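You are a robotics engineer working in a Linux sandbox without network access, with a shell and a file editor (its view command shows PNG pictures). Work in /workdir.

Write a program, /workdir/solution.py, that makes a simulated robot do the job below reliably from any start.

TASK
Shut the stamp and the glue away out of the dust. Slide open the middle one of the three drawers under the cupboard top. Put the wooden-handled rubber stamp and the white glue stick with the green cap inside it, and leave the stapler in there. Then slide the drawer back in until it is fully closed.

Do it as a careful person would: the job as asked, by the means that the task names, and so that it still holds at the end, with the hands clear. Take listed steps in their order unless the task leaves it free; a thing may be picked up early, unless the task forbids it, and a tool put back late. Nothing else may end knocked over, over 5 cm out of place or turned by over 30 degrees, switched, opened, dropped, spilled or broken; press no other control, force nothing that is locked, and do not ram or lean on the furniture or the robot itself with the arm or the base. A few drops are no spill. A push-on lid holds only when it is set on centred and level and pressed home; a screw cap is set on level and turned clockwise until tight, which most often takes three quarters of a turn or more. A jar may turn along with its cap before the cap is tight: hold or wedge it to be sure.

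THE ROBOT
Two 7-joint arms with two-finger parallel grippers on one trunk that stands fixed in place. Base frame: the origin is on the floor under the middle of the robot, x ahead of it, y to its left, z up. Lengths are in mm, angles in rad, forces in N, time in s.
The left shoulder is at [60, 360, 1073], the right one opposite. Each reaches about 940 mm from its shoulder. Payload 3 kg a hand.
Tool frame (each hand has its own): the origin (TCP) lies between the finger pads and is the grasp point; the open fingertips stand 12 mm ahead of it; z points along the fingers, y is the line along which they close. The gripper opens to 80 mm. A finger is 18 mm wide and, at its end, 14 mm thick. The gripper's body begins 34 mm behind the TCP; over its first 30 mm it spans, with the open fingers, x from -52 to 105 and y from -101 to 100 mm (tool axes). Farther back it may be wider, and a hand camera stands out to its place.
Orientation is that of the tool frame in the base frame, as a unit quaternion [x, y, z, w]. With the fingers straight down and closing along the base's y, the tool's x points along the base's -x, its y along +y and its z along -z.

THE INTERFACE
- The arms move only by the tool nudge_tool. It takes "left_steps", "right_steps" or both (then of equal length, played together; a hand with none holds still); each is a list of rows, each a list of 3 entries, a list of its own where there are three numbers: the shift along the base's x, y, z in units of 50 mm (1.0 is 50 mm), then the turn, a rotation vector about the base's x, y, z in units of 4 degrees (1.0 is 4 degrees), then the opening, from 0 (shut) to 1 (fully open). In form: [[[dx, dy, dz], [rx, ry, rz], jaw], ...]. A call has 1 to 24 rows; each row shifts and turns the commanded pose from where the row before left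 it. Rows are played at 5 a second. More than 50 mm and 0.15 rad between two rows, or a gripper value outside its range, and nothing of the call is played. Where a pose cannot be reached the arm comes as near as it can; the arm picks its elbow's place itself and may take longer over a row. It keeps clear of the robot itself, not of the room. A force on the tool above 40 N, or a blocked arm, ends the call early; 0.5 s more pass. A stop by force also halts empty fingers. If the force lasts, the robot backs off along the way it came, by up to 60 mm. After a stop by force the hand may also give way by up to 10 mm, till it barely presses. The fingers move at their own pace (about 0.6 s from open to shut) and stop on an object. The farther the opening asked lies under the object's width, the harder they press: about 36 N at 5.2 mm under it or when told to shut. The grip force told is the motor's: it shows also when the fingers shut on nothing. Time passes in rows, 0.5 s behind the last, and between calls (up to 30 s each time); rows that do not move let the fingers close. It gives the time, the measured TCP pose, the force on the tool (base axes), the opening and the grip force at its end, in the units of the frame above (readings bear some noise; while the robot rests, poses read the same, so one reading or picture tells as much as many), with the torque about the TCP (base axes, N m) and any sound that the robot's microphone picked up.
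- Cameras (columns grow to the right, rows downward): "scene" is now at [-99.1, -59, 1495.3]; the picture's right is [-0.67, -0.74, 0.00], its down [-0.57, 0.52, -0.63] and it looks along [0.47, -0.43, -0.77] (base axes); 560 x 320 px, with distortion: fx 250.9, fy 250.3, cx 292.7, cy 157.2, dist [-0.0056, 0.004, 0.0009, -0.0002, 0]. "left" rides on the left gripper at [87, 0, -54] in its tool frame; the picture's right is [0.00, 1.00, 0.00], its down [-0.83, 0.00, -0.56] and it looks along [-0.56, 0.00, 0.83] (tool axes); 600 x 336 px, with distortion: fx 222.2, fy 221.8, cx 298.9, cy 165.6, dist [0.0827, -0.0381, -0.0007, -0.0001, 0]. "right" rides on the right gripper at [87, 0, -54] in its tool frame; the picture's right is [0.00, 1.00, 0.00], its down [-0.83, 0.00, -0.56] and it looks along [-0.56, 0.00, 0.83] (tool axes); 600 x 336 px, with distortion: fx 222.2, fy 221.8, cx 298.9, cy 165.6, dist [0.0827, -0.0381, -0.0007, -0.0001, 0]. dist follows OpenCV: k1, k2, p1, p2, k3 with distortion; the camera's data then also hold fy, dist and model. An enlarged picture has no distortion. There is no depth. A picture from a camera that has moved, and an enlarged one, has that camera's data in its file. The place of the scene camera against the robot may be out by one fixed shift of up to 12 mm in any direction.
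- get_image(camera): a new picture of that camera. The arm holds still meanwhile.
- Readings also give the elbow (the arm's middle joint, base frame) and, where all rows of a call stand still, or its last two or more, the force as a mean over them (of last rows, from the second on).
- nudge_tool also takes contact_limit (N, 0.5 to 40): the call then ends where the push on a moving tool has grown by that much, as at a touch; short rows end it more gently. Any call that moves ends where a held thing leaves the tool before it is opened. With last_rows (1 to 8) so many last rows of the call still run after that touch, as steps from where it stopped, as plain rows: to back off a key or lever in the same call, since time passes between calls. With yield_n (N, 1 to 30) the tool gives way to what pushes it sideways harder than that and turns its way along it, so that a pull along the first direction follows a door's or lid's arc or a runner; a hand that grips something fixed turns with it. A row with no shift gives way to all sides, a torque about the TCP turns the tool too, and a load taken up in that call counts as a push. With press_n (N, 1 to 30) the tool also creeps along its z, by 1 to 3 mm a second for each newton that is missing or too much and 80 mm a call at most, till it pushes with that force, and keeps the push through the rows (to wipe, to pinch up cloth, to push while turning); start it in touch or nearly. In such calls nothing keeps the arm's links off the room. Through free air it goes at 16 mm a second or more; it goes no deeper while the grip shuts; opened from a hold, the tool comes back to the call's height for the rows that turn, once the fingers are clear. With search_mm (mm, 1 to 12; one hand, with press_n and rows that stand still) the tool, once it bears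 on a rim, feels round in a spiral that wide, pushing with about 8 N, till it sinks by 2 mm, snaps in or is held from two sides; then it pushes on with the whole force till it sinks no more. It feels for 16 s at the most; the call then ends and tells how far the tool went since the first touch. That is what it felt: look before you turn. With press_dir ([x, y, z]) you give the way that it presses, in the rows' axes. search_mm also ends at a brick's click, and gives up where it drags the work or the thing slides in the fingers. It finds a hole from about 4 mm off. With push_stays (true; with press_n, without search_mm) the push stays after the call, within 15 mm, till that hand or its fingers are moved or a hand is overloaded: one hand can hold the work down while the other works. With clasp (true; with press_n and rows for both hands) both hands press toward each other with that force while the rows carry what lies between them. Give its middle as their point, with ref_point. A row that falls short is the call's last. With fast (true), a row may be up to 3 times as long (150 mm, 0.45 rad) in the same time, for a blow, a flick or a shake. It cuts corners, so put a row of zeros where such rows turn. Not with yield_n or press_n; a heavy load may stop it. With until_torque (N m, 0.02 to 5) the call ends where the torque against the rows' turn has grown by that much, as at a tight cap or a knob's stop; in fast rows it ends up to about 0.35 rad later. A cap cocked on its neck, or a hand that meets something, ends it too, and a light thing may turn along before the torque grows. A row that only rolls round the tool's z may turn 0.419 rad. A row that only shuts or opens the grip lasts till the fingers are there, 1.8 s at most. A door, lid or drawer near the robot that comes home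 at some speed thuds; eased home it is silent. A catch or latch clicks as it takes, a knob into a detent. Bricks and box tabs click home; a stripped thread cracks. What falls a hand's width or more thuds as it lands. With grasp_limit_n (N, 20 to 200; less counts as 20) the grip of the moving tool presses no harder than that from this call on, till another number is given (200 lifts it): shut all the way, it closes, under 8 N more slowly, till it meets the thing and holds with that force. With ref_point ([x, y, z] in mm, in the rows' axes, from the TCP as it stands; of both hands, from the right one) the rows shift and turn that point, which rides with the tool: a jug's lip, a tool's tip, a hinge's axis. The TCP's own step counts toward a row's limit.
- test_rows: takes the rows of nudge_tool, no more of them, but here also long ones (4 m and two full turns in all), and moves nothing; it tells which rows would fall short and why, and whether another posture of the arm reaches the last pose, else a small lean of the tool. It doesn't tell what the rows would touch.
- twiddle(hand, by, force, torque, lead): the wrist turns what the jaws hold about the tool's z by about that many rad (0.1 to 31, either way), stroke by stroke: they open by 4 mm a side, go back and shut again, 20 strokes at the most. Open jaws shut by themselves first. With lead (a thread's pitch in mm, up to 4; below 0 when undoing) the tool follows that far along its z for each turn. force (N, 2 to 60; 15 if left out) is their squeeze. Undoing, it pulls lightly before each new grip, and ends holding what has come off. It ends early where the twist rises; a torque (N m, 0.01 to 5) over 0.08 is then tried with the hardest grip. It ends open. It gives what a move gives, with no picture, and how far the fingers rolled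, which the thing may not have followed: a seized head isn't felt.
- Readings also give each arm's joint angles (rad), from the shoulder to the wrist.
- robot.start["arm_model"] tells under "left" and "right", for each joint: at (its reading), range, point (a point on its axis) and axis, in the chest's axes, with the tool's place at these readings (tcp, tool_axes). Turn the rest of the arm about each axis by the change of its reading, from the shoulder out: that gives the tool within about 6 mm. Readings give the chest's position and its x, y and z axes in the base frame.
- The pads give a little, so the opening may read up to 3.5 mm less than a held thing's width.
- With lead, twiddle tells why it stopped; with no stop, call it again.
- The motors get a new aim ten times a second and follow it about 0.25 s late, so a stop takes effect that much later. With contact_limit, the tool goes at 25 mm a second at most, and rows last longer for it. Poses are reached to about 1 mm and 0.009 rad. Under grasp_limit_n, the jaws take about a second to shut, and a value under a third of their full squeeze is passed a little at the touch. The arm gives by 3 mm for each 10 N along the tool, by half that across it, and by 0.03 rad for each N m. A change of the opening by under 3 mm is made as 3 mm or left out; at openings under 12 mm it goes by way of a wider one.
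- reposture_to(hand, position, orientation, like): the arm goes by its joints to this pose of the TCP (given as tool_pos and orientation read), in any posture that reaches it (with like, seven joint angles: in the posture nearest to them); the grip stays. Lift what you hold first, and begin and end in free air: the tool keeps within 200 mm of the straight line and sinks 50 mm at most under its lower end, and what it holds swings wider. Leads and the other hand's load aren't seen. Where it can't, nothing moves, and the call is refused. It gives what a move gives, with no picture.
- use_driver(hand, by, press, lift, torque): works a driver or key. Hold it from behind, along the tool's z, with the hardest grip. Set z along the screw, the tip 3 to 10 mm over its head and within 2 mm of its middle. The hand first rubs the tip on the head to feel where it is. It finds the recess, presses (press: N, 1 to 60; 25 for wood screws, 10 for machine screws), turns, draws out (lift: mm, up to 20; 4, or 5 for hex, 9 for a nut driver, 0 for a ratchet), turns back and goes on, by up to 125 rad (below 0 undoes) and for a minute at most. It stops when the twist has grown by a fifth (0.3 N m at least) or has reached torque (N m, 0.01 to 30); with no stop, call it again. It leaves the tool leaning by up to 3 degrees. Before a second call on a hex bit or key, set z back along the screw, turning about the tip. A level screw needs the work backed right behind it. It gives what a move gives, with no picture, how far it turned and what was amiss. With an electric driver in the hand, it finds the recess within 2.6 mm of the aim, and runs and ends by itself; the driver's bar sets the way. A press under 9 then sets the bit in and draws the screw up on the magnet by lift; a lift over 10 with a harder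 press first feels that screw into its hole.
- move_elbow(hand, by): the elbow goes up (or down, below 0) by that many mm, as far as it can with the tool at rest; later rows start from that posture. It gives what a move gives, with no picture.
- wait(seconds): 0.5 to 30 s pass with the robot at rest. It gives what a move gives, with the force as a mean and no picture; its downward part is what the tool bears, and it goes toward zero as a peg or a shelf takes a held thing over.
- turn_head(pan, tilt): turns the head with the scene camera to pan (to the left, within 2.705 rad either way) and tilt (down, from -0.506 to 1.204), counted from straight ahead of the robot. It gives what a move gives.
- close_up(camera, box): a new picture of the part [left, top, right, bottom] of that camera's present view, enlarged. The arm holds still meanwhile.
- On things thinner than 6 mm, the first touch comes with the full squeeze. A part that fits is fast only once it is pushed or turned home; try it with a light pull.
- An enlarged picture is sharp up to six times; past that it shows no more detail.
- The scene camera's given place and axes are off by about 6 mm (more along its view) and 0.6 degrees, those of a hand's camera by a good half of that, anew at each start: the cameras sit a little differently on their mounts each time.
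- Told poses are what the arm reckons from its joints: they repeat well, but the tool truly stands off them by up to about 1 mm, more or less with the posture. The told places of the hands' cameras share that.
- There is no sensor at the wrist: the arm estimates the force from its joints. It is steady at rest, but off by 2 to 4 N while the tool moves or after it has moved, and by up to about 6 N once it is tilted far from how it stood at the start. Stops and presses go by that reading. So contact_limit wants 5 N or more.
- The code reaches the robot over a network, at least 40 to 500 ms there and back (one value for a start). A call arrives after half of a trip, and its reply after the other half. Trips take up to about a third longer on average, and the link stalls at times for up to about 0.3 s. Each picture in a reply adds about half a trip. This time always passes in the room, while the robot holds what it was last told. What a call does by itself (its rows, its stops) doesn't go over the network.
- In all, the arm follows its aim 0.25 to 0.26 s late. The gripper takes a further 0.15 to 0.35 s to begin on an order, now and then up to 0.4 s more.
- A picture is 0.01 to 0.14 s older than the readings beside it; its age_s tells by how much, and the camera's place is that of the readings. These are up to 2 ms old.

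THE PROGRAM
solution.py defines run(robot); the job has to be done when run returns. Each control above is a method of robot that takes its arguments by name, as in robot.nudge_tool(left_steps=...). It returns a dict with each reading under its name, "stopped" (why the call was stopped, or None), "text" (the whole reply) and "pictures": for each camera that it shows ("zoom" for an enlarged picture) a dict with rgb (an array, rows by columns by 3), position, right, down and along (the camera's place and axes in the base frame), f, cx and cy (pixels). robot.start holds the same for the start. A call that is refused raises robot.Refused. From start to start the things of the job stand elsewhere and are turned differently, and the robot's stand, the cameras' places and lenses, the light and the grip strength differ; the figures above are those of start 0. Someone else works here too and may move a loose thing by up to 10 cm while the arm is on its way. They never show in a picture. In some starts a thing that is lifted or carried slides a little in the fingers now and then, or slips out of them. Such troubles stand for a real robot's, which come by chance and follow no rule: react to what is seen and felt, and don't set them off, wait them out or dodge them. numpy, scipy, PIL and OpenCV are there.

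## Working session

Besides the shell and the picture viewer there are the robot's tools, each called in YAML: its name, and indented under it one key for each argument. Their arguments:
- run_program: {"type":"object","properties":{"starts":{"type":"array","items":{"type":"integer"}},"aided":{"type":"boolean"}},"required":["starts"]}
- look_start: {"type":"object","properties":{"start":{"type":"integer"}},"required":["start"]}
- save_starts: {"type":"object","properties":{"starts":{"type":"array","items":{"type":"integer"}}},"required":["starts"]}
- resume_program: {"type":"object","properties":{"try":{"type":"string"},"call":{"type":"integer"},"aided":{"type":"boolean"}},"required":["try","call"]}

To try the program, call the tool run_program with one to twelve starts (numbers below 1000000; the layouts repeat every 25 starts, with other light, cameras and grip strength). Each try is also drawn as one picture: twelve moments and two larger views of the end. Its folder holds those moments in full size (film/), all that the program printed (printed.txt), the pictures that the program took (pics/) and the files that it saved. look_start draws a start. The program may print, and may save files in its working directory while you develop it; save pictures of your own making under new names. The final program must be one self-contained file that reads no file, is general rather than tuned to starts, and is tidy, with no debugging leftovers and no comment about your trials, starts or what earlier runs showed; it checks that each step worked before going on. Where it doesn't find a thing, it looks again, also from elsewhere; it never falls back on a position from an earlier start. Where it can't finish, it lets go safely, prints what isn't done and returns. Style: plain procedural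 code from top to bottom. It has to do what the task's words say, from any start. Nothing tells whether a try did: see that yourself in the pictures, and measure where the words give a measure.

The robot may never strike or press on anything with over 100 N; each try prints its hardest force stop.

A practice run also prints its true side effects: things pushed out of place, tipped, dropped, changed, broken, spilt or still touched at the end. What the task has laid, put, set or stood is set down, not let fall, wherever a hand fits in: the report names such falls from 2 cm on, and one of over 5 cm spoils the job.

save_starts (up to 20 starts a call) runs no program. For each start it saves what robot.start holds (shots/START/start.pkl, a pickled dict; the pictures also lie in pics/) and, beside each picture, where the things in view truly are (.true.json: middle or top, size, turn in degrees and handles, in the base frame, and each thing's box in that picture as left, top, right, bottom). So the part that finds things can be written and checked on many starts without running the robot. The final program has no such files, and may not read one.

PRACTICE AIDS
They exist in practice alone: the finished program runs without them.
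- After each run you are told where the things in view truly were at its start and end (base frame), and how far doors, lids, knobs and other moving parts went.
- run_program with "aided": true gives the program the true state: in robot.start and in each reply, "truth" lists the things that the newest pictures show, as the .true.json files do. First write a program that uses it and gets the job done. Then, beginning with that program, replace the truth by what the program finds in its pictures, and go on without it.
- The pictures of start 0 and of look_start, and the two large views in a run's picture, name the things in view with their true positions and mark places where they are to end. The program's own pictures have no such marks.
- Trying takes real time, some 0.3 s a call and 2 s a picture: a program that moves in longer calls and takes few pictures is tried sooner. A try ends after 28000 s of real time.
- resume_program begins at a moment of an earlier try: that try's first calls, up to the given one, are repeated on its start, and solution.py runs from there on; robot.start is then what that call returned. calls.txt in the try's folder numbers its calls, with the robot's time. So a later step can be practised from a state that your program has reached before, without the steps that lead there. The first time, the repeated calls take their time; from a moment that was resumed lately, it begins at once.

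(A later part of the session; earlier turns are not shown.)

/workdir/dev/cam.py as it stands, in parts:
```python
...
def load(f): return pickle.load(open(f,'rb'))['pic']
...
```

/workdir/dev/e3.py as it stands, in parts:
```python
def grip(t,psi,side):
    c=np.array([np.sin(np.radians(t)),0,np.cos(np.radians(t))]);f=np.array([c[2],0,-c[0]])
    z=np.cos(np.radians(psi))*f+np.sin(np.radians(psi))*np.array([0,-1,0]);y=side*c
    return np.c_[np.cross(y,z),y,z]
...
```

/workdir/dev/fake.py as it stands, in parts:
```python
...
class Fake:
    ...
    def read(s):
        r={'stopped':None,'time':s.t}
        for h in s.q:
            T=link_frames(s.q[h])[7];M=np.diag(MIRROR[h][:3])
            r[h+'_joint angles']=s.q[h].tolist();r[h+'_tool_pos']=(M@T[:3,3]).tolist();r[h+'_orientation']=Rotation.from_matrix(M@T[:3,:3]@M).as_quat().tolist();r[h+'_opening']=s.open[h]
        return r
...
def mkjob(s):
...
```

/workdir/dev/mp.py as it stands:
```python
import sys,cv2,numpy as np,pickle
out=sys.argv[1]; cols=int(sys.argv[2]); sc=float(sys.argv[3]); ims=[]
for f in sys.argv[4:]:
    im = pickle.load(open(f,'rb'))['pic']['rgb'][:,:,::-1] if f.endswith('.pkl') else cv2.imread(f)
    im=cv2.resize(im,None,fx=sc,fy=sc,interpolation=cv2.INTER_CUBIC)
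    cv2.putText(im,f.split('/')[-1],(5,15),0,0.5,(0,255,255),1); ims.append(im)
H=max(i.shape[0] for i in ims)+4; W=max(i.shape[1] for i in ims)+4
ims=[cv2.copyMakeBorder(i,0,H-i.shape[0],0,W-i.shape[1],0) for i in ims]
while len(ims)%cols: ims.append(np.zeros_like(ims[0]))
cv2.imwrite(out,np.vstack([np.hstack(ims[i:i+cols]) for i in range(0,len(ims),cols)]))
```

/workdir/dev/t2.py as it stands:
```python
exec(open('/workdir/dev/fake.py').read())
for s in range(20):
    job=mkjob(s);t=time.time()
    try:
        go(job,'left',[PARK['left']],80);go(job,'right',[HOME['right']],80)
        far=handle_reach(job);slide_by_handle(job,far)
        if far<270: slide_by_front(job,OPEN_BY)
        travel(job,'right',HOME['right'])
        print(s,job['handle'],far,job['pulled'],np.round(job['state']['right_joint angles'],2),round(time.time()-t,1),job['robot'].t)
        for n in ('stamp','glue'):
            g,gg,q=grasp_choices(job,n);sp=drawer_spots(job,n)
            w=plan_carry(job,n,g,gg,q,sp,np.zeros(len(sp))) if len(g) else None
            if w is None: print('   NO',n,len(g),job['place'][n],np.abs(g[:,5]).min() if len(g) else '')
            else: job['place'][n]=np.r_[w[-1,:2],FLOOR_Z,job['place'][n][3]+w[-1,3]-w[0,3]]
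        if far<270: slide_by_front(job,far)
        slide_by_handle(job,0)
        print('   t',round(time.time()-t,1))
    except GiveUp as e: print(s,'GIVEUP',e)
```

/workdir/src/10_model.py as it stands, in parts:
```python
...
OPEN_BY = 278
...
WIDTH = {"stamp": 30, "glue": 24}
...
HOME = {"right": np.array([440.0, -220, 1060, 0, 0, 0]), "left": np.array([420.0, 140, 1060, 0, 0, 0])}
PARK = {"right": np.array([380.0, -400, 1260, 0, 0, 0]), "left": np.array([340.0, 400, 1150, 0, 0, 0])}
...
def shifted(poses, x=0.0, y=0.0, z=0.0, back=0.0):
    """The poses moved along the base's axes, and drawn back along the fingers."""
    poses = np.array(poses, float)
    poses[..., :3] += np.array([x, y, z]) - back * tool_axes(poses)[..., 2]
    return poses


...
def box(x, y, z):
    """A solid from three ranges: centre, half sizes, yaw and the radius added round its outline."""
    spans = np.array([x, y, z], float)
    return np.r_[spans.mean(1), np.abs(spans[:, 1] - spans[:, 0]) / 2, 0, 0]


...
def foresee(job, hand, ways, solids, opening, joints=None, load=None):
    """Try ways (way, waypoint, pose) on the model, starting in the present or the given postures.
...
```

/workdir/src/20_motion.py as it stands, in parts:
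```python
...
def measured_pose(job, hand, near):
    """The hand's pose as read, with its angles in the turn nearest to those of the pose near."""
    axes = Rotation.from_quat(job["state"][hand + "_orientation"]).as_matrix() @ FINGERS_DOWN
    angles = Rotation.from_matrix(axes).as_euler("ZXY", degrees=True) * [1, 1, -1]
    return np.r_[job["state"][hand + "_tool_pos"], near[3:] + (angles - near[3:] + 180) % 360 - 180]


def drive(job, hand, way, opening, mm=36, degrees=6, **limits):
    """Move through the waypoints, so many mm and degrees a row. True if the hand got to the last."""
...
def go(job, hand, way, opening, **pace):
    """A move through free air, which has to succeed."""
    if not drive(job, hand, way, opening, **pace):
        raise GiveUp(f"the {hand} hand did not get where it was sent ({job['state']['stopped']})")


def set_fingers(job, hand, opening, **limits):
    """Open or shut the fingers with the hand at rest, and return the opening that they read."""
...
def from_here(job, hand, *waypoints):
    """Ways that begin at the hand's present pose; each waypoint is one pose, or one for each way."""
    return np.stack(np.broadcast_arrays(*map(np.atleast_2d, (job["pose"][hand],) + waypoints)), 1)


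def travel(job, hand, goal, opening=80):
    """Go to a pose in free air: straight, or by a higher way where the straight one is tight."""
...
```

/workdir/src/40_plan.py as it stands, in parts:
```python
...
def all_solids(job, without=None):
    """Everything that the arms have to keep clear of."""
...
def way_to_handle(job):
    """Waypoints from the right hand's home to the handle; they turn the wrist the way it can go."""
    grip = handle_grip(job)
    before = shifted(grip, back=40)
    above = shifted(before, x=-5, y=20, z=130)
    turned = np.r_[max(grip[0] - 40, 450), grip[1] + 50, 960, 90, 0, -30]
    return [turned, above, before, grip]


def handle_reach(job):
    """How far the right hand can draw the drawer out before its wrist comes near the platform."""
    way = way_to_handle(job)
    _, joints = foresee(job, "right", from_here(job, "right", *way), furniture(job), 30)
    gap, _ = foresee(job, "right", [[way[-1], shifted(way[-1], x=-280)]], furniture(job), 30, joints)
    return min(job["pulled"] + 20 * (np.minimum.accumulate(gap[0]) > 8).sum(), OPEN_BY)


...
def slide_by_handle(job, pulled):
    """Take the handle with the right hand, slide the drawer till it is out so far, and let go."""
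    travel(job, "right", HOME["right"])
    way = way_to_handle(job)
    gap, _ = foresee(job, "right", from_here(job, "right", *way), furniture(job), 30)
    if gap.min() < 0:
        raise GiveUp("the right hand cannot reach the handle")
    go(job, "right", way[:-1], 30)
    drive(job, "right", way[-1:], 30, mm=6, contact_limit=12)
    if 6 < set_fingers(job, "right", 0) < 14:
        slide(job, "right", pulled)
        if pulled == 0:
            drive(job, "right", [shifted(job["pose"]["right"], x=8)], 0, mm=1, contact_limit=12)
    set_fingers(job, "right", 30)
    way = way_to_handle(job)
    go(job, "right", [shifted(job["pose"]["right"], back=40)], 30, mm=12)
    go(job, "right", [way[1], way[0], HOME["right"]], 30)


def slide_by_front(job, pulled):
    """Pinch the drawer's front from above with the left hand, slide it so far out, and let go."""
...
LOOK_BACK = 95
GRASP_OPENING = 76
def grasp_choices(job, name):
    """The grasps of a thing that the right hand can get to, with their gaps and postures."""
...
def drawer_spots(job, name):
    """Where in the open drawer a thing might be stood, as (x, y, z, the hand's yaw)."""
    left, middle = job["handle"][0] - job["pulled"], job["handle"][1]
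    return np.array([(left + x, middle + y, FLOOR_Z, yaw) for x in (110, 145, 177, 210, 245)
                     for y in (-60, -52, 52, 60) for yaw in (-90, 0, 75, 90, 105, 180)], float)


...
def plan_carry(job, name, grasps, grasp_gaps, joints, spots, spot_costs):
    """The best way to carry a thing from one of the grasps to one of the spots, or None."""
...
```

```bash
cd /workdir; python3 - <<'EOF'
s=open('src/40_plan.py').read()
s=s.replace("""    before = shifted(grip, back=40)
    above = shifted(before, x=-5, y=20, z=130)
    turned = np.r_[max(grip[0] - 40, 450), grip[1] + 50, 960, 90, 0, -30]
    return [turned, above, before, grip]""","""    before = shifted(grip, back=30)
    aside = shifted(before, x=-5, y=120, z=70)
    turned = np.r_[max(grip[0] - 40, 520), grip[1] + 140, 1000, 90, 0, -30]
    return [turned, aside, before, grip]""")
s=s.replace("""go(job, "right", [shifted(job["pose"]["right"], back=40)], 30, mm=12)""","""go(job, "right", [shifted(job["pose"]["right"], back=30)], 30, mm=12)""")
s=s.replace("""    return min(job["pulled"] + 20 * (np.minimum.accumulate(gap[0]) > 8).sum(), OPEN_BY)""","""    return min(job["pulled"] + 20 * (np.minimum.accumulate(gap[0]) > 8).sum(), OPEN_BY)""")
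open('src/40_plan.py','w').write(s)
EOF
time python3 dev/t2.py
```

```text
0 [ 529. -295.] 140 278.0 [-0.2 -0.5  0.6  2.5  0.3  1.1  0.1] 0.4 48.40000000000015
plan stamp [ 881. -250.  863.   30.    0.   10.] [ 428. -355.  712.   90.    0.   10.] 15.885886192321777 24.568588256835938 0
plan glue [ 771. -355.  877.   75.    0.    0.] [ 428. -243.  726.   75.    0.    0.] 18.55416488647461 29.090116500854492 0
   t 3.2
1 [ 529. -295.] 140 278.0 [-0.3 -0.5  0.6  2.5  0.3  1.1  0.1] 0.4 48.200000000000145
plan stamp [ 727. -386.  863.  135.    0.  -10.] [ 428. -355.  712.  105.    0.  -10.] 14.476452827453613 23.033401489257812 0
plan glue [ 848. -301.  877.   60.    0.   10.] [ 428. -243.  726.   75.    0.   10.] 19.0 29.7479248046875 0
   t 2.8
2 [ 579. -245.] 180 278.0 [ 0.1 -0.4  0.2  2.5  0.1  1.   0.3] 0.4 46.60000000000012
   NO stamp 5 [ 930. -108.  800. -148.] 40.0
plan glue [ 881. -237.  877.   60.    0.   20.] [ 478. -193.  726.   75.    0.   20.] 19.0 38.4422492980957 0
   t 2.3
3 [ 629. -295.] 240 278.0 [ 0.  -0.4  0.3  2.5  0.1  1.   0.2] 0.4 47.80000000000014
   NO stamp 8 [ 911. -343.  800. -132.] 20.0
plan glue [ 836. -320.  877.  135.    0.    0.] [ 528. -355.  726.  105.    0.    0.] 17.964096069335938 26.194385528564453 0
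   t 2.5
4 [ 529. -195.] 140 278.0 [ 0.2 -0.4  0.2  2.5  0.1  1.   0.3] 0.4 46.20000000000012
plan stamp [703. -46. 863. 150.   0.   0.] [ 428. -255.  712.   90.    0.    0.] 16.202484130859375 24.725181579589844 0
plan glue [775. -23. 877. 105.   0.  10.] [ 428. -135.  726.  105.    0.   10.] 19.0 60.0 0
   t 3.4
5 [ 529. -195.] 140 278.0 [ 0.  -0.4  0.3  2.5  0.1  1.   0.2] 0.3 47.400000000000134
plan stamp [ 749. -270.  863.  -60.    0.   10.] [ 428. -255.  712.   90.    0.   10.] 15.885886192321777 24.498863220214844 0
plan glue [ 854. -295.  877.  -60.    0.   10.] [ 428. -143.  726.   75.    0.   10.] 19.0 22.217029571533203 0
   t 2.7
6 [ 529. -145.] 140 278.0 [ 0.1 -0.4  0.2  2.5  0.1  1.   0.3] 0.3 46.60000000000012
plan stamp [ 731. -192.  863.  -30.    0.    0.] [ 428. -205.  712.   90.    0.    0.] 14.966583251953125 24.40285873413086 0
plan glue [630.  36. 877.  90.   0.   0.] [428. -93. 726.  90.   0.   0.] 18.171010971069336 58.00617218017578 0
   t 3.5
7 [ 579. -145.] 180 278.0 [ 0.2 -0.4  0.1  2.5  0.1  1.   0.3] 0.4 46.40000000000012
plan stamp [ 823. -128.  863.   60.    0.   10.] [478. -85. 712.  75.   0.  10.] 11.987457275390625 29.91404151916504 0
plan glue [ 894. -108.  877.  165.    0.  -30.] [ 478. -197.  726.  105.    0.  -30.] 17.433147430419922 51.9161376953125 0
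   t 2.6
8 [ 529. -145.] 140 278.0 [ 0.1 -0.4  0.2  2.5  0.1  1.   0.3] 0.3 46.60000000000012
plan stamp [737. -93. 863.  30.   0.   0.] [ 428. -205.  712.   90.    0.    0.] 15.288894653320312 34.0 0
plan glue [ 838. -144.  877.   75.    0.   10.] [428. -85. 726.  75.   0.  10.] 19.0 27.20074462890625 0
   t 3.1
9 [ 529. -195.] 140 278.0 [ 0.1 -0.4  0.2  2.5  0.1  1.   0.3] 0.3 46.800000000000125
plan stamp [585. -27. 863. 135.   0.   0.] [ 428. -255.  712.   90.    0.    0.] 16.202484130859375 50.0 0
plan glue [825. -84. 877.  75.   0.  10.] [ 428. -143.  726.   75.    0.   10.] 19.0 51.09523010253906 0
   t 3.5
10 [ 579. -245.] 180 278.0 [-0.  -0.5  0.4  2.5  0.2  1.   0.2] 0.3 47.80000000000014
plan stamp [ 861. -271.  863.   75.    0.   10.] [ 478. -305.  712.   90.    0.   10.] 15.885886192321777 37.0273551940918 0
plan glue [ 925. -215.  877.  210.    0.  -30.] [ 478. -185.  726.  -90.    0.  -30.] 19.0 28.92458724975586 0
   t 2.5
11 [ 529. -195.] 140 278.0 [ 0.1 -0.4  0.3  2.5  0.1  1.   0.2] 0.3 46.800000000000125
plan stamp [ 806. -167.  863.   15.    0.    0.] [ 428. -255.  712.   90.    0.    0.] 14.029312133789062 33.18196105957031 0
plan glue [ 777. -282.  877.  -45.    0.   10.] [ 428. -143.  726.   75.    0.   10.] 19.0 26.26860809326172 0
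   t 3.2
12 [ 529. -295.] 140 278.0 [ 0.2 -0.4  0.1  2.5  0.1  1.   0.3] 0.4 47.600000000000136
plan stamp [ 936. -251.  863.   15.    0.   40.] [ 428. -355.  712.  -90.    0.   40.] 4.894387245178223 4.86962890625 0
plan glue [ 719. -262.  877.   30.    0.    0.] [ 428. -243.  726.   75.    0.    0.] 18.554161071777344 26.213367462158203 0
   t 2.8
13 [ 529. -245.] 140 278.0 [-0.1 -0.5  0.5  2.5  0.2  1.1  0.2] 0.4 48.00000000000014
plan stamp [ 753. -172.  863.   30.    0.    0.] [ 428. -305.  712.   90.    0.    0.] 12.904823303222656 24.449420928955078 0
plan glue [ 678. -143.  877.   90.    0.    0.] [ 428. -193.  726.   90.    0.    0.] 18.171010971069336 43.009613037109375 0
   t 3.7
14 [ 529. -295.] 140 278.0 [-0.4 -0.5  0.7  2.5  0.4  1.1  0.1] 0.4 48.40000000000015
plan stamp [ 812. -311.  863.   90.    0.    0.] [ 428. -355.  712.   90.    0.    0.] 16.202484130859375 28.892745971679688 0
plan glue [ 864. -417.  877.  -60.    0.   10.] [ 428. -235.  726.   75.    0.   10.] 17.705095291137695 20.617555618286133 0
   t 3.0
15 [ 679. -245.] 278 278.0 [ 0.3 -0.4  0.1  2.5  0.   1.   0.3] 0.1 28.79999999999993
plan stamp [ 902. -256.  863.  165.    0.  -20.] [ 578. -305.  712.   75.    0.  -20.] 16.284149169921875 22.799657821655273 0
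plan glue [ 768. -153.  877.  105.    0.    0.] [ 578. -185.  726.  105.    0.    0.] 17.084392547607422 38.456634521484375 0
   t 2.0
16 [ 629. -195.] 240 278.0 [ 0.2 -0.4  0.1  2.5  0.1  1.   0.3] 0.3 46.40000000000012
plan stamp [834. -73. 863. 195.   0. -10.] [ 528. -255.  712.   75.    0.  -10.] 10.7691650390625 50.060791015625 0
plan glue [705. -88. 877.  90.   0.   0.] [ 528. -143.  726.   90.    0.    0.] 18.171010971069336 48.00876998901367 0
   t 3.2
17 [ 579. -245.] 180 278.0 [ 0.1 -0.4  0.2  2.5  0.1  1.   0.3] 0.3 47.400000000000134
plan stamp [918. -75. 863.  30.   0.  40.] [ 478. -185.  712.   75.    0.   40.] 7.0531005859375 31.42266845703125 0
plan glue [ 772. -370.  877.  -75.    0.   20.] [ 478. -305.  726.   90.    0.   20.] 19.0 20.338594436645508 0
   t 1.9
18 [ 579. -195.] 180 278.0 [ 0.1 -0.4  0.2  2.5  0.1  1.   0.3] 0.3 47.400000000000134
plan stamp [ 865. -109.  863.   30.    0.   20.] [ 478. -135.  712.  105.    0.   20.] 16.284164428710938 27.62941551208496 0
plan glue [ 771. -228.  877.  165.    0.    0.] [ 478. -255.  726.  105.    0.    0.] 17.964096069335938 31.365537643432617 0
   t 2.7
19 [ 529. -145.] 140 278.0 [ 0.  -0.4  0.3  2.5  0.1  1.   0.2] 0.3 47.20000000000013
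plan stamp [ 797. -161.  863.    0.    0.    0.] [ 428. -205.  712.   90.    0.    0.] 16.202484130859375 26.009098052978516 0
plan glue [ 745. -101.  877.  120.    0.    0.] [428. -93. 726. 105.   0.   0.] 18.554162979125977 28.042369842529297 0
   t 2.9
real	0m57.913s
user	0m55.919s
sys	0m2.163s
```

```bash
cd /workdir; cat > dev/aid_see.py <<'EOF'

# ---------------------------------------------------------------- aided stubs
import pickle
NAMES={'stamp':'rubber stamp','glue':'glue stick'}
COUNT=[0]
def snap(job,tag,camera='right',box=None):
    rb=job['robot']
    r=rb.get_image(camera=camera) if box is None else rb.close_up(camera=camera,box=box)
    pic=r['pictures'][camera if box is None else 'zoom']
    t=r.get('truth'); t=t['things'] if isinstance(t,dict) else t
    T={a['name']:a for a in t or []}
    COUNT[0]+=1
    pickle.dump({'pic':pic,'truth':T,'pose':dict(job['pose']),'pulled':job['pulled'],'r':{k:v for k,v in job['state'].items() if k not in('pictures','truth')}},open(f'{COUNT[0]:03d}_{tag}.pkl','wb'))
    for n,m in NAMES.items():
        if m in T:
            a=T[m]; k=(tuple(a['centre']),a['yaw'],a['tilt'])
            if job.setdefault('seen',{}).get(n)!=k: print('  T',tag,job['state']['time'],n,k)
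            job['seen'][n]=k
    return T
def adopt(job,T,only=None):
    for n,m in NAMES.items():
        if m in T and only in (None,n): job['place'][n]=np.r_[T[m]['centre'][:2],T[m]['foot_top_z'][0],T[m]['yaw']]
def find_cupboard(job):
    T=snap(job,'home')
    job['handle']=np.array(T['middle cupboard drawer']['handles'][0][:2])
    h=job['handle']
    job['clutter']=[box((h[0]+82,h[0]+140),(h[1]-100,h[1]+50),(800,872))]
    travel(job,'right',np.r_[h+[-40,0],900,0,0,-15]); snap(job,'handle')
def survey(job):
    for i,v in enumerate([(-80,80,905,0,0,45),(-40,-40,990,0,0,20),(40,200,990,-25,0,15),(170,40,1000,0,0,0)]):
        travel(job,'right',np.array(v,float)+np.r_[job['handle'],0,0,0,0]); adopt(job,snap(job,f'survey{i}'))
def look_in_drawer(job,tag='drawer'):
    travel(job,'right',np.r_[job['handle']+[190-job['pulled'],0],920,0,0,-20])
    T=snap(job,tag); a=T['stapler']; print('  stapler',a['centre'],a['size'],a['yaw'],T['middle cupboard drawer']['now'])
    job['stapler']=np.r_[a['centre'][0]+job['pulled'],a['centre'][1],a['centre'][2],np.array(a['size'])/2,a['yaw'],0]
def look_at(job,name,tag):
    T=snap(job,name+'_'+tag)
    if NAMES[name] not in T: return False
    adopt(job,T,name); return True
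def LOG(job,hand,aim,reply):
    open('moves.txt','a').write(f"{reply['time']:.1f} {hand} aim {np.round(aim,1).tolist()} at {reply[hand+'_tool_pos']} F {reply[hand+'_ft_force']} open {reply[hand+'_opening']} q {reply[hand+'_joint angles']} stop {reply['stopped']} {reply.get('sound','')}\n")
    if reply['stopped'] and 'contact' not in str(reply['stopped']): print('  STOP',reply['time'],hand,np.round(aim).tolist(),reply['stopped'])
    if 'sound' in reply['text'] or 'heard' in reply['text']: print('  SOUND',reply['time'],[l for l in reply['text'].split('\n') if 'sound' in l or 'heard' in l])
EOF
cat > dev/aid_run.py <<'EOF'

def put_away(job,name):
    for attempt in range(4):
        travel(job,'right',HOME['right'])
        g,gg,q=grasp_choices(job,name);sp=drawer_spots(job,name)
        way=plan_carry(job,name,g,gg,q,sp,np.zeros(len(sp))) if len(g) else None
        if way is None: print('no plan',name); return False
        was=job['place'][name].copy()
        go(job,'right',[shifted(way[0],back=LOOK_BACK,z=40),shifted(way[0],back=LOOK_BACK)],GRASP_OPENING)
        moved=False
        for back in (LOOK_BACK,45,0):
            if back<LOOK_BACK: drive(job,'right',[shifted(way[0],back=back)],GRASP_OPENING,mm=10)
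            look_at(job,name,f'b{back}')
            if np.linalg.norm(job['place'][name][:3]-was[:3])>5: moved=True;break
        if moved:
            print('  MOVED',name,back,was,job['place'][name])
            go(job,'right',[shifted(way[0],back=LOOK_BACK),shifted(way[0],back=LOOK_BACK,z=40)],GRASP_OPENING); continue
        w=set_fingers(job,'right',0); print('  grip',w)
        snap(job,name+'_held')
        ok=drive(job,'right',[way[1]],0,mm=16); snap(job,name+'_up')
        ok=ok and drive(job,'right',[way[2]],0,mm=24); snap(job,name+'_over')
        ok=ok and drive(job,'right',[shifted(way[3],z=15)],0,mm=16); snap(job,name+'_low')
        if not ok:
            print('  LOST',name,job['state']['text']); job['robot'].wait(seconds=2); snap(job,name+'_lost')
            set_fingers(job,'right',76); go(job,'right',[np.r_[job['pose']['right'][:2],1000,job['pose']['right'][3:]]],76); snap(job,name+'_lost2')
            return False
        drive(job,'right',[shifted(way[3],z=-6)],0,mm=1.5,contact_limit=6)
        print('  down',job['pose']['right'][2]-way[3][2],job['state']['stopped'],job['state']['right_opening'])
        set_fingers(job,'right',WIDTH[name]+18)
        snap(job,name+'_free')
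        go(job,'right',[way[2]],WIDTH[name]+18,mm=20)
        look_at(job,name,'left')
        return True
def run(robot):
    job={'robot':robot,'state':robot.start,'pose':{},'pulled':0,'stapler':None,'clutter':[],'place':{}}
    for hand in ('left','right'): job['pose'][hand]=measured_pose(job,hand,np.zeros(6))
    try:
        go(job,'left',[PARK['left']],80);go(job,'right',[HOME['right']],80)
        find_cupboard(job);survey(job)
        travel(job,'right',HOME['right'])
        far=handle_reach(job);slide_by_handle(job,far)
        if far<260: slide_by_front(job,OPEN_BY)
        print('pulled',job['pulled'])
        look_in_drawer(job)
        for name in sorted(job['place'],key=lambda n:job['place'][n][0]): put_away(job,name)
        look_in_drawer(job,'filled')
        if far<260: slide_by_front(job,far)
        slide_by_handle(job,0)
        print('pulled',job['pulled'],'time',job['state']['time'])
        travel(job,'right',np.r_[job['handle']+[-40,0],900,0,0,-15]); snap(job,'shut')
    except GiveUp as e: print('GIVEUP',e)
EOF
cat src/10_model.py src/20_motion.py src/40_plan.py dev/aid_see.py dev/aid_run.py > solution.py; python3 -c "import solution"
```

```text
(no output)
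```

run_program:
  starts: [0]
  aided: true

```text
start 0: the program ran to its end; ended at 8 s after 5 calls; force stops 0; side effects: none; picture: runs/008_start0/film.png
truly, at the start (base frame, mm): middle cupboard drawer middle [711.0, -295.0, 685.0], slid to 0.0 (shut 0.0, open 290.0); rubber stamp middle [881.0, -250.0, 839.0], turned 127.0 degrees; glue stick middle [771.0, -355.0, 848.0], turned -155.0 degrees; parcel scale tare button middle [604.0, -174.0, 819.0], slid to -0.0 (shut 0.0, open 2.0); parcel scale middle [690.0, -119.0, 809.0], turned -90.0 degrees; tape dispenser middle [640.0, -320.0, 836.0], turned -90.0 degrees; left cupboard drawer middle [709.0, -61.0, 685.0], slid to 0.0 (shut 0.0, open 290.0)
truly, at the end (base frame, mm): middle cupboard drawer middle [711.0, -295.0, 685.0], slid to 0.0 (shut 0.0, open 290.0); rubber stamp middle [881.0, -250.0, 839.0], turned 127.0 degrees; glue stick middle [771.0, -355.0, 848.0], turned -155.0 degrees; tape dispenser middle [640.0, -320.0, 836.0], turned -90.0 degrees; parcel scale tare button middle [604.0, -174.0, 819.0], slid to -0.0 (shut 0.0, open 2.0); parcel scale middle [690.0, -119.0, 809.0], turned -90.0 degrees; left cupboard drawer middle [709.0, -61.0, 685.0], slid to 0.0 (shut 0.0, open 290.0); right cupboard drawer middle [709.0, -529.0, 685.0], slid to 0.0 (shut 0.0, open 290.0); desk lamp middle [781.0, -550.0, 1028.0], turned -90.0 degrees
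truly, parts that move: middle cupboard drawer slides from 0 (shut) to 290 (open) mm: 0 at the start, 0 to 0 on the way, 0 at the end; parcel scale tare button slides from 0 (shut) to 2 (open) mm: -0 at the start, -0 to -0 on the way, -0 at the end; left cupboard drawer slides from 0 (shut) to 290 (open) mm: 0 at the start, 0 to 0 on the way, 0 at the end; right cupboard drawer slides from 0 (shut) to 290 (open) mm: 0 at the start, 0 to 0 on the way, 0 at the end
  T home 5.8 stamp ((881.0, -250.0, 839.0), 127.0, 0)
  T home 5.8 glue ((771.0, -355.0, 848.0), -155.0, 0)
GIVEUP the right hand has no clear way
```

```bash
cd /workdir; cat > dev/t3.py <<'EOF'
exec(open('/workdir/dev/fake.py').read())
for s in (0,3,6,2,15):
    job=mkjob(s)
    go(job,'left',[PARK['left']],80);go(job,'right',[HOME['right']],80)
    for v in [(-40,0,900,0,0,-15),(-40,30,900,0,0,0),(-40,60,900,0,0,-15),(-80,80,905,0,0,45),(-40,80,905,0,0,40),(-40,-40,990,0,0,20),(0,-20,990,0,0,20),(40,200,990,-25,0,15),(170,40,1000,0,0,0)]:
        goal=np.array(v,float)+np.r_[job['handle'],0,0,0,0]
        gap,q=foresee(job,'right',from_here(job,'right',goal),all_solids(job),80)
        print(s,v,gap.min(),q.round(2)*10)
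EOF
python3 dev/t3.py
```

```text
0 (-40, 0, 900, 0, 0, -15) 60.0 [[-3.3  0.9  4.7 24.3 -0.   9.   1.4]]
0 (-40, 30, 900, 0, 0, 0) 60.0 [[-3.2 -0.1  5.4 26.   0.1  5.5  2.1]]
0 (-40, 60, 900, 0, 0, -15) 60.0 [[-2.8  1.2  5.4 23.9  0.1  9.   2.6]]
0 (-80, 80, 905, 0, 0, 45) -60.0 [[-13.3  -3.7  19.4  29.9   2.7  -6.2   4.8]]
0 (-40, 80, 905, 0, 0, 40) -60.0 [[-14.1  -3.6  18.7  28.8   0.4  -4.5   5.4]]
0 (-40, -40, 990, 0, 0, 20) 60.0 [[-2.5 -3.7  3.7 28.   2.7  3.6 -1.2]]
0 (0, -20, 990, 0, 0, 20) 60.0 [[-3.2 -2.4  4.5 26.7  1.7  3.4 -0.1]]
0 (40, 200, 990, -25, 0, 15) 60.0 [[-3.2  1.7  8.6 21.8 -5.1  7.6 13.2]]
0 (170, 40, 1000, 0, 0, 0) 60.0 [[-2.6  4.1  4.9 17.6 -2.2 10.3  3. ]]
3 (-40, 0, 900, 0, 0, -15) 60.0 [[-1.5  3.3  2.7 20.7 -0.7 10.1  1.6]]
3 (-40, 30, 900, 0, 0, 0) 60.0 [[-1.4  2.4  3.1 22.6 -1.2  6.5  2.6]]
3 (-40, 60, 900, 0, 0, -15) 60.0 [[-1.   3.7  3.3 20.3 -0.7 10.2  2.7]]
3 (-80, 80, 905, 0, 0, 45) -60.0 [[-16.1  -6.4  18.8  27.   -3.9  -5.6  10. ]]
3 (-40, 80, 905, 0, 0, 40) -60.0 [[ -5.2   2.9   7.   23.3 -20.3   2.7  20.5]]
3 (-40, -40, 990, 0, 0, 20) 60.0 [[-2.1 -0.6  2.6 24.9 -0.1  3.6  0.6]]
3 (0, -20, 990, 0, 0, 20) 60.0 [[-2.1  0.5  2.9 23.5 -1.1  3.9  1.7]]
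3 (40, 200, 990, -25, 0, 15) 60.0 [[ 0.3  3.9  4.6 18.4 -5.1  8.4 12.1]]
3 (170, 40, 1000, 0, 0, 0) 60.0 [[-0.4  7.3  2.8 12.  -2.  12.4  2.3]]
6 (-40, 0, 900, 0, 0, -15) 60.0 [[ 1.4  1.9  2.9 22.8  0.7  9.2  3.9]]
6 (-40, 30, 900, 0, 0, 0) 60.0 [[ 1.5  1.3  3.6 24.2 -0.8  6.   5.8]]
6 (-40, 60, 900, 0, 0, -15) 60.0 [[ 2.   2.6  3.4 21.9  0.6  9.3  5. ]]
6 (-80, 80, 905, 0, 0, 45) -60.0 [[-9.5 -7.6 16.9 27.1 -5.2 -2.4 15.3]]
6 (-40, 80, 905, 0, 0, 40) -60.0 [[ -4.9   2.9  11.1  24.5 -17.6   5.9  21.1]]
6 (-40, -40, 990, 0, 0, 20) 60.0 [[ 0.2 -2.6  4.  26.8 -1.1  3.8  5.1]]
6 (0, -20, 990, 0, 0, 20) 60.0 [[ 0.  -1.2  4.  25.4 -2.3  4.   6.1]]
6 (40, 200, 990, -25, 0, 15) 60.0 [[ 3.2  4.   4.7 18.1 -5.3  9.3 14.9]]
6 (170, 40, 1000, 0, 0, 0) 60.0 [[ 1.7  5.   2.6 15.6 -1.4 10.9  4.6]]
2 (-40, 0, 900, 0, 0, -15) 60.0 [[ 0.2  2.2  2.  22.2  0.2  9.5  2.1]]
2 (-40, 30, 900, 0, 0, 0) 60.0 [[ 0.3  1.4  2.6 23.9 -0.6  6.1  3.4]]
2 (-40, 60, 900, 0, 0, -15) 60.0 [[ 0.7  2.7  2.6 21.7  0.2  9.6  3.2]]
2 (-80, 80, 905, 0, 0, 45) -60.0 [[-12.8  -7.2  17.5  27.8  -4.   -5.   12. ]]
2 (-40, 80, 905, 0, 0, 40) -60.0 [[ -6.9   2.6  10.2  24.5 -19.6   4.   20.9]]
2 (-40, -40, 990, 0, 0, 20) 60.0 [[-0.5 -1.9  2.1 26.3 -0.5  3.5  2.1]]
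2 (0, -20, 990, 0, 0, 20) 60.0 [[-0.5 -0.6  2.4 24.9 -1.3  3.7  3. ]]
2 (40, 200, 990, -25, 0, 15) 60.0 [[ 1.7  3.3  4.2 19.2 -4.8  8.3 13. ]]
2 (170, 40, 1000, 0, 0, 0) 60.0 [[ 0.6  5.6  2.1 14.6 -1.2 11.3  2.9]]
15 (-40, 0, 900, 0, 0, -15) 60.0 [[ 0.3  4.8  1.7 18.3 -0.3 11.   2.1]]
15 (-40, 30, 900, 0, 0, 0) 60.0 [[ 0.5  3.8  2.  20.4 -1.1  7.3  3.2]]
15 (-40, 60, 900, 0, 0, -15) 60.0 [[ 0.8  5.2  2.1 17.7 -0.4 11.2  3.1]]
15 (-80, 80, 905, 0, 0, 45) -60.0 [[ -2.6   3.1   5.7  22.8 -20.9   3.7  22.1]]
15 (-40, 80, 905, 0, 0, 40) -60.0 [[  0.7   3.6   1.8  21.4 -17.9   2.1  19.4]]
15 (-40, -40, 990, 0, 0, 20) 60.0 [[-0.4  0.9  1.7 23.1 -1.5  4.1  2.5]]
15 (0, -20, 990, 0, 0, 20) 60.0 [[-0.2  2.   1.7 21.5 -1.9  4.5  3. ]]
15 (40, 200, 990, -25, 0, 15) 60.0 [[ 2.6  5.8  2.8 15.2 -4.5  9.5 11.7]]
15 (170, 40, 1000, 0, 0, 0) -60.0 [[ 2.2  9.2 -0.5  8.6  0.4 13.7  1.8]]
```

```bash
cd /workdir; python3 - <<'EOF'
s=open('dev/aid_see.py').read()
s=s.replace("[(-80,80,905,0,0,45),(-40,-40,990,0,0,20),(40,200,990,-25,0,15),(170,40,1000,0,0,0)]","[(40,-40,990,0,0,12),(40,200,990,-25,0,12),(150,40,1000,0,0,10)]")
s=s.replace("""        travel(job,'right',np.array(v,float)+np.r_[job['handle'],0,0,0,0]); adopt(job,snap(job,f'survey{i}'))""","""        try: travel(job,'right',np.array(v,float)+np.r_[job['handle'],0,0,0,0])
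        except GiveUp as e: print('skip view',i,e); continue
        adopt(job,snap(job,f'survey{i}'))""")
open('dev/aid_see.py','w').write(s)
EOF
cat src/10_model.py src/20_motion.py src/40_plan.py dev/aid_see.py dev/aid_run.py > solution.py; python3 -c "import solution"
```

```text
(no output)
```

run_program:
  starts: [0]
  aided: true

```text
start 0: the program crashed; ended at 79 s after 33 calls; force stops 0; side effects: none; picture: runs/009_start0/film.png
truly, at the start (base frame, mm): middle cupboard drawer middle [711.0, -295.0, 685.0], slid to 0.0 (shut 0.0, open 290.0); rubber stamp middle [881.0, -250.0, 839.0], turned 127.0 degrees; glue stick middle [771.0, -355.0, 848.0], turned -155.0 degrees; parcel scale tare button middle [604.0, -174.0, 819.0], slid to -0.0 (shut 0.0, open 2.0); parcel scale middle [690.0, -119.0, 809.0], turned -90.0 degrees; tape dispenser middle [640.0, -320.0, 836.0], turned -90.0 degrees; left cupboard drawer middle [709.0, -61.0, 685.0], slid to 0.0 (shut 0.0, open 290.0)
truly, at the end (base frame, mm): middle cupboard drawer middle [435.0, -295.0, 685.0], slid to 276.5 (shut 0.0, open 290.0); rubber stamp middle [881.0, -250.0, 839.0], turned 127.0 degrees; middle cupboard drawer top [487.0, -295.0, 649.0], turned -90.0 degrees; glue stick middle [771.0, -355.0, 848.0], turned -155.0 degrees; tape dispenser middle [640.0, -320.0, 836.0], turned -90.0 degrees; parcel scale tare button middle [604.0, -174.0, 819.0], slid to -0.0 (shut 0.0, open 2.0); stapler arm middle [439.0, -295.0, 690.0], turned to -0.0 degrees (shut 0.0, open 9.0); stapler middle [437.0, -295.0, 665.0], turned 0.0 degrees; parcel scale middle [690.0, -119.0, 809.0], turned -90.0 degrees; left cupboard drawer middle [709.0, -61.0, 685.0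], slid to 0.0 (shut 0.0, open 290.0); right cupboard drawer middle [709.0, -529.0, 685.0], slid to 0.0 (shut 0.0, open 290.0)
truly, parts that move: middle cupboard drawer slides from 0 (shut) to 290 (open) mm: 0 at the start, 0 to 276.5 on the way, 276.5 at the end; parcel scale tare button slides from 0 (shut) to 2 (open) mm: -0 at the start, -0 to -0 on the way, -0 at the end; left cupboard drawer slides from 0 (shut) to 290 (open) mm: 0 at the start, 0 to 0 on the way, 0 at the end; right cupboard drawer slides from 0 (shut) to 290 (open) mm: 0 at the start, 0 to 0 on the way, 0 at the end; desk lamp switch slides from 0 (shut) to 2 (open) mm: -0 at the start, -0 to -0 on the way, -0 at the end; left cupboard door turns from 0 (shut) to 90 (open) degrees: 0 at the start, 0 to 0 on the way, 0 at the end; right cupboard door turns from 0 (shut) to 90 (open) degrees: 0 at the start, 0 to 0 on the way, 0 at the end; stapler arm turns from 0 (shut) to 9 (open) degrees: -0 at the start, -0 to -0 on the way, -0 at the end
  T home 5.8 stamp ((881.0, -250.0, 839.0), 127.0, 0)
  T home 5.8 glue ((771.0, -355.0, 848.0), -155.0, 0)
pulled 278.0
Traceback (most recent call last):
  File "solution.py", line 573, in run
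    look_in_drawer(job)
    ~~~~~~~~~~~~~~^^^^^
  File "solution.py", line 520, in look_in_drawer
    T=snap(job,tag); a=T['stapler']; print('  stapler',a['centre'],a['size'],a['yaw'],T['middle cupboard drawer']['now'])
                                                                                      ~~~~~~~~~~~~~~~~~~~~~~~~~~~^^^^^^^
KeyError: 'now'
```

```bash
cd /workdir; cat runs/009_start0/moves.txt | cut -c1-250; python3 - <<'EOF'
import pickle,glob
d=pickle.load(open(sorted(glob.glob('/workdir/runs/009_start0/*drawer.pkl'))[0],'rb'))
for k,v in d['truth'].items(): print(k,v)
EOF
python3 dev/mp.py dev/m0.png 3 0.9 runs/009_start0/*.pkl
```

```text
3.4 left aim [340.0, 400.0, 1150.0, 0.0, 0.0, 0.0] at [340.2, 399.1, 1149.7] F [1.6, -0.8, -0.1] open 80.0 q [0.328, -0.967, -0.335, 2.616, -0.271, 1.466, 0.162] stop None 
5.8 right aim [440.0, -220.0, 1060.0, 0.0, 0.0, 0.0] at [440.1, -219.9, 1060.0] F [-1.5, -0.8, 0.8] open 80.0 q [-0.175, -0.48, 0.496, 2.529, 0.251, 1.058, 0.148] stop None 
8.1 right aim [489.0, -295.0, 900.0, 0.0, 0.0, -15.0] at [489.7, -294.8, 900.3] F [-0.9, -0.7, -0.3] open 80.0 q [-0.305, 0.089, 0.442, 2.419, -0.002, 0.904, 0.138] stop None 
10.3 right aim [569.0, -335.0, 990.0, 0.0, 0.0, 12.0] at [569.5, -335.2, 990.9] F [0.0, -0.5, 0.3] open 80.0 q [-0.335, -0.091, 0.387, 2.459, 0.051, 0.56, 0.014] stop None 
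13.0 right aim [569.0, -95.0, 990.0, -25.0, 0.0, 12.0] at [569.5, -95.7, 989.7] F [0.5, -0.6, 0.0] open 80.0 q [-0.089, 0.15, 0.613, 2.164, -0.372, 0.766, 1.213] stop None 
15.2 right aim [679.0, -255.0, 1000.0, 0.0, 0.0, 10.0] at [678.7, -255.4, 1001.0] F [0.4, -0.1, 0.7] open 80.0 q [-0.396, 0.276, 0.595, 2.002, -0.265, 0.749, 0.349] stop None 
17.9 right aim [440.0, -220.0, 1060.0, 0.0, 0.0, 0.0] at [439.4, -220.6, 1060.3] F [-0.2, 0.3, -0.5] open 80.0 q [-0.29, -0.517, 0.6, 2.529, 0.325, 1.073, 0.087] stop None 
19.1 right aim [440.0, -220.0, 1060.0, 0.0, 0.0, 0.0] at [439.6, -220.7, 1060.2] F [-0.4, -0.2, -0.4] open 80.0 q [-0.291, -0.515, 0.599, 2.527, 0.323, 1.075, 0.087] stop None 
24.6 right aim [505.8, -158.6, 844.3, 90.0, -47.3, -30.0] at [505.1, -158.9, 843.6] F [2.3, -1.3, 2.3] open 29.4 q [0.056, 0.384, 0.602, 2.419, -1.623, 1.093, 0.634] stop None 
26.6 right aim [505.5, -280.0, 716.0, 90.0, -65.0, -30.0] at [504.4, -280.5, 715.0] F [3.4, -0.2, 1.1] open 29.4 q [0.122, 0.75, 0.312, 2.452, -2.19, 1.389, 1.248] stop None 
28.4 right aim [529.0, -295.0, 705.0, 90.0, -65.0, -30.0] at [528.4, -295.2, 703.5] F [2.3, -2.1, 1.4] open 29.4 q [0.103, 0.789, 0.271, 2.388, -2.243, 1.354, 1.232] stop None 
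30.3 right aim [529.0, -295.0, 705.0, 90.0, -65.0, -30.0] at [529.5, -295.3, 705.1] F [2.8, -3.1, 5.8] open 9.9 q [0.105, 0.787, 0.271, 2.388, -2.243, 1.358, 1.229] stop None 
35.7 right aim [389.0, -295.0, 705.0, 90.0, -65.0, -30.0] at [390.8, -295.4, 705.2] F [7.4, -2.0, 4.2] open 9.9 q [0.187, 0.792, 0.368, 2.667, -2.107, 1.569, 1.452] stop None 
38.0 right aim [389.0, -295.0, 705.0, 90.0, -65.0, -30.0] at [390.7, -295.4, 705.2] F [3.3, -1.7, 1.3] open 29.9 q [0.188, 0.792, 0.368, 2.667, -2.107, 1.569, 1.452] stop None 
39.2 right aim [365.5, -280.0, 716.0, 90.0, -65.0, -30.0] at [365.8, -280.5, 715.5] F [3.5, -2.0, 1.1] open 29.9 q [0.213, 0.771, 0.433, 2.709, -2.025, 1.587, 1.471] stop None 
44.7 right aim [475.0, -191.6, 1033.8, 39.4, 0.0, -13.1] at [475.4, -191.8, 1033.7] F [-0.7, 0.6, -2.1] open 29.9 q [-0.38, -0.18, 0.763, 2.281, 0.059, 1.21, -0.353] stop None 
46.8 right aim [440.0, -220.0, 1060.0, 0.0, 0.0, 0.0] at [440.3, -220.5, 1059.9] F [0.2, 0.2, -0.4] open 29.9 q [-0.365, -0.541, 0.667, 2.524, 0.368, 1.087, 0.052] stop None 
49.4 right aim [380.0, -400.0, 1260.0, 0.0, 0.0, 0.0] at [379.9, -400.8, 1260.4] F [-1.5, 1.1, 0.3] open 79.8 q [-0.466, -0.74, 0.215, 2.234, 0.143, 1.634, -0.3] stop None 
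51.9 left aim [420.0, 140.0, 1060.0, 0.0, 0.0, 0.0] at [419.4, 139.2, 1060.0] F [0.3, 0.7, -0.7] open 80.0 q [0.579, -0.365, -0.026, 2.485, -0.012, 1.025, 0.562] stop None 
56.7 left aim [430.0, -295.0, 801.0, -90.0, 0.0, 12.0] at [430.2, -295.7, 800.6] F [-0.1, 0.7, -0.8] open 49.9 q [0.852, 0.927, 0.237, 1.45, -0.127, 0.604, -0.494] stop None 
58.7 left aim [430.0, -295.0, 766.0, -90.0, 0.0, 12.0] at [430.1, -295.8, 765.5] F [0.5, 2.4, 2.0] open 49.9 q [0.859, 1.0, 0.229, 1.415, -0.134, 0.565, -0.494] stop None 
60.6 left aim [430.0, -295.0, 766.0, -90.0, 0.0, 12.0] at [430.4, -295.8, 765.3] F [1.1, 0.8, 1.8] open 17.9 q [0.859, 1.0, 0.229, 1.415, -0.136, 0.565, -0.496] stop None 
65.8 left aim [292.0, -295.0, 766.0, -90.0, 0.0, 12.0] at [293.8, -295.8, 765.4] F [3.2, -1.3, 0.0] open 17.9 q [1.026, 0.843, 0.202, 1.73, -0.168, 0.386, -0.276] stop None 
67.8 left aim [292.0, -295.0, 766.0, -90.0, 0.0, 12.0] at [292.0, -295.8, 765.4] F [0.8, 1.2, 0.0] open 49.9 q [1.028, 0.843, 0.201, 1.731, -0.168, 0.386, -0.272] stop None 
72.7 left aim [420.0, 140.0, 1060.0, 0.0, 0.0, 0.0] at [419.8, 139.6, 1059.8] F [-0.3, -0.2, -1.0] open 49.9 q [0.653, -0.368, -0.098, 2.489, -0.042, 1.021, 0.588] stop None 
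75.1 left aim [340.0, 400.0, 1150.0, 0.0, 0.0, 0.0] at [339.7, 399.6, 1150.1] F [0.8, 0.5, -1.1] open 80.0 q [0.36, -0.979, -0.354, 2.616, -0.291, 1.475, 0.185] stop None 
78.4 right aim [441.0, -295.0, 920.0, 0.0, 0.0, -20.0] at [441.1, -294.1, 920.3] F [-1.9, -0.3, -0.3] open 79.8 q [-0.447, -0.049, 0.599, 2.505, 0.089, 1.028, 0.086] stop None 
middle cupboard drawer {'name': 'middle cupboard drawer', 'top': [487.0, -295.0, 649.0], 'size': [195.0, 344.0], 'yaw': -90.0}
rubber stamp {'name': 'rubber stamp', 'centre': [881.0, -250.0, 839.0], 'size': [62.0, 32.0, 78.0], 'yaw': 127.0, 'tilt': 0, 'foot_top_z': [800.0, 878.0], 'handles': [[881.0, -250.0, 861.0]]}
glue stick {'name': 'glue stick', 'centre': [771.0, -355.0, 848.0], 'size': [25.0, 24.0, 97.0], 'yaw': -155.0, 'tilt': 0, 'foot_top_z': [800.0, 897.0]}
tape dispenser {'name': 'tape dispenser', 'centre': [640.0, -320.0, 836.0], 'size': [150.0, 58.0, 72.0], 'yaw': -90.0, 'tilt': 0, 'foot_top_z': [800.0, 872.0]}
parcel scale tare button {'name': 'parcel scale tare button', 'centre': [604.0, -174.0, 819.0], 'handles': [[604.0, -174.0, 821.0]], 'moves': 'slides', 'axis': [0.0, 0.0, -1.0], 'now': -0.0, 'shut_open': [0.0, 2.0]}
stapler arm {'name': 'stapler arm', 'centre': [439.0, -295.0, 690.0], 'handles': [[397.0, -295.0, 705.0]], 'moves': 'turns', 'axis': [0.0, -1.0, 0.0], 'pivot': [496.0, -295.0, 673.0], 'now': -0.0, 'shut_open': [0.0, 9.0]}
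stapler {'name': 'stapler', 'centre': [437.0, -295.0, 665.0], 'size': [150.0, 38.0, 32.0], 'yaw': 0.0, 'tilt': 0, 'foot_top_z': [649.0, 681.0]}
parcel scale {'name': 'parcel scale', 'centre': [690.0, -119.0, 809.0], 'size': [170.0, 220.0, 18.0], 'yaw': -90.0, 'tilt': 0, 'foot_top_z': [800.0, 818.0]}
left cupboard drawer {'name': 'left cupboard drawer', 'centre': [709.0, -61.0, 685.0], 'handles': [[529.0, -64.0, 705.0]], 'moves': 'slides', 'axis': [-1.0, 0.0, 0.0], 'now': 0.0, 'shut_open': [0.0, 290.0]}
right cupboard drawer {'name': 'right cupboard drawer', 'centre': [709.0, -529.0, 685.0], 'handles': [[529.0, -526.0, 705.0]], 'moves': 'slides', 'axis': [-1.0, 0.0, 0.0], 'now': 0.0, 'shut_open': [0.0, 290.0]}
```

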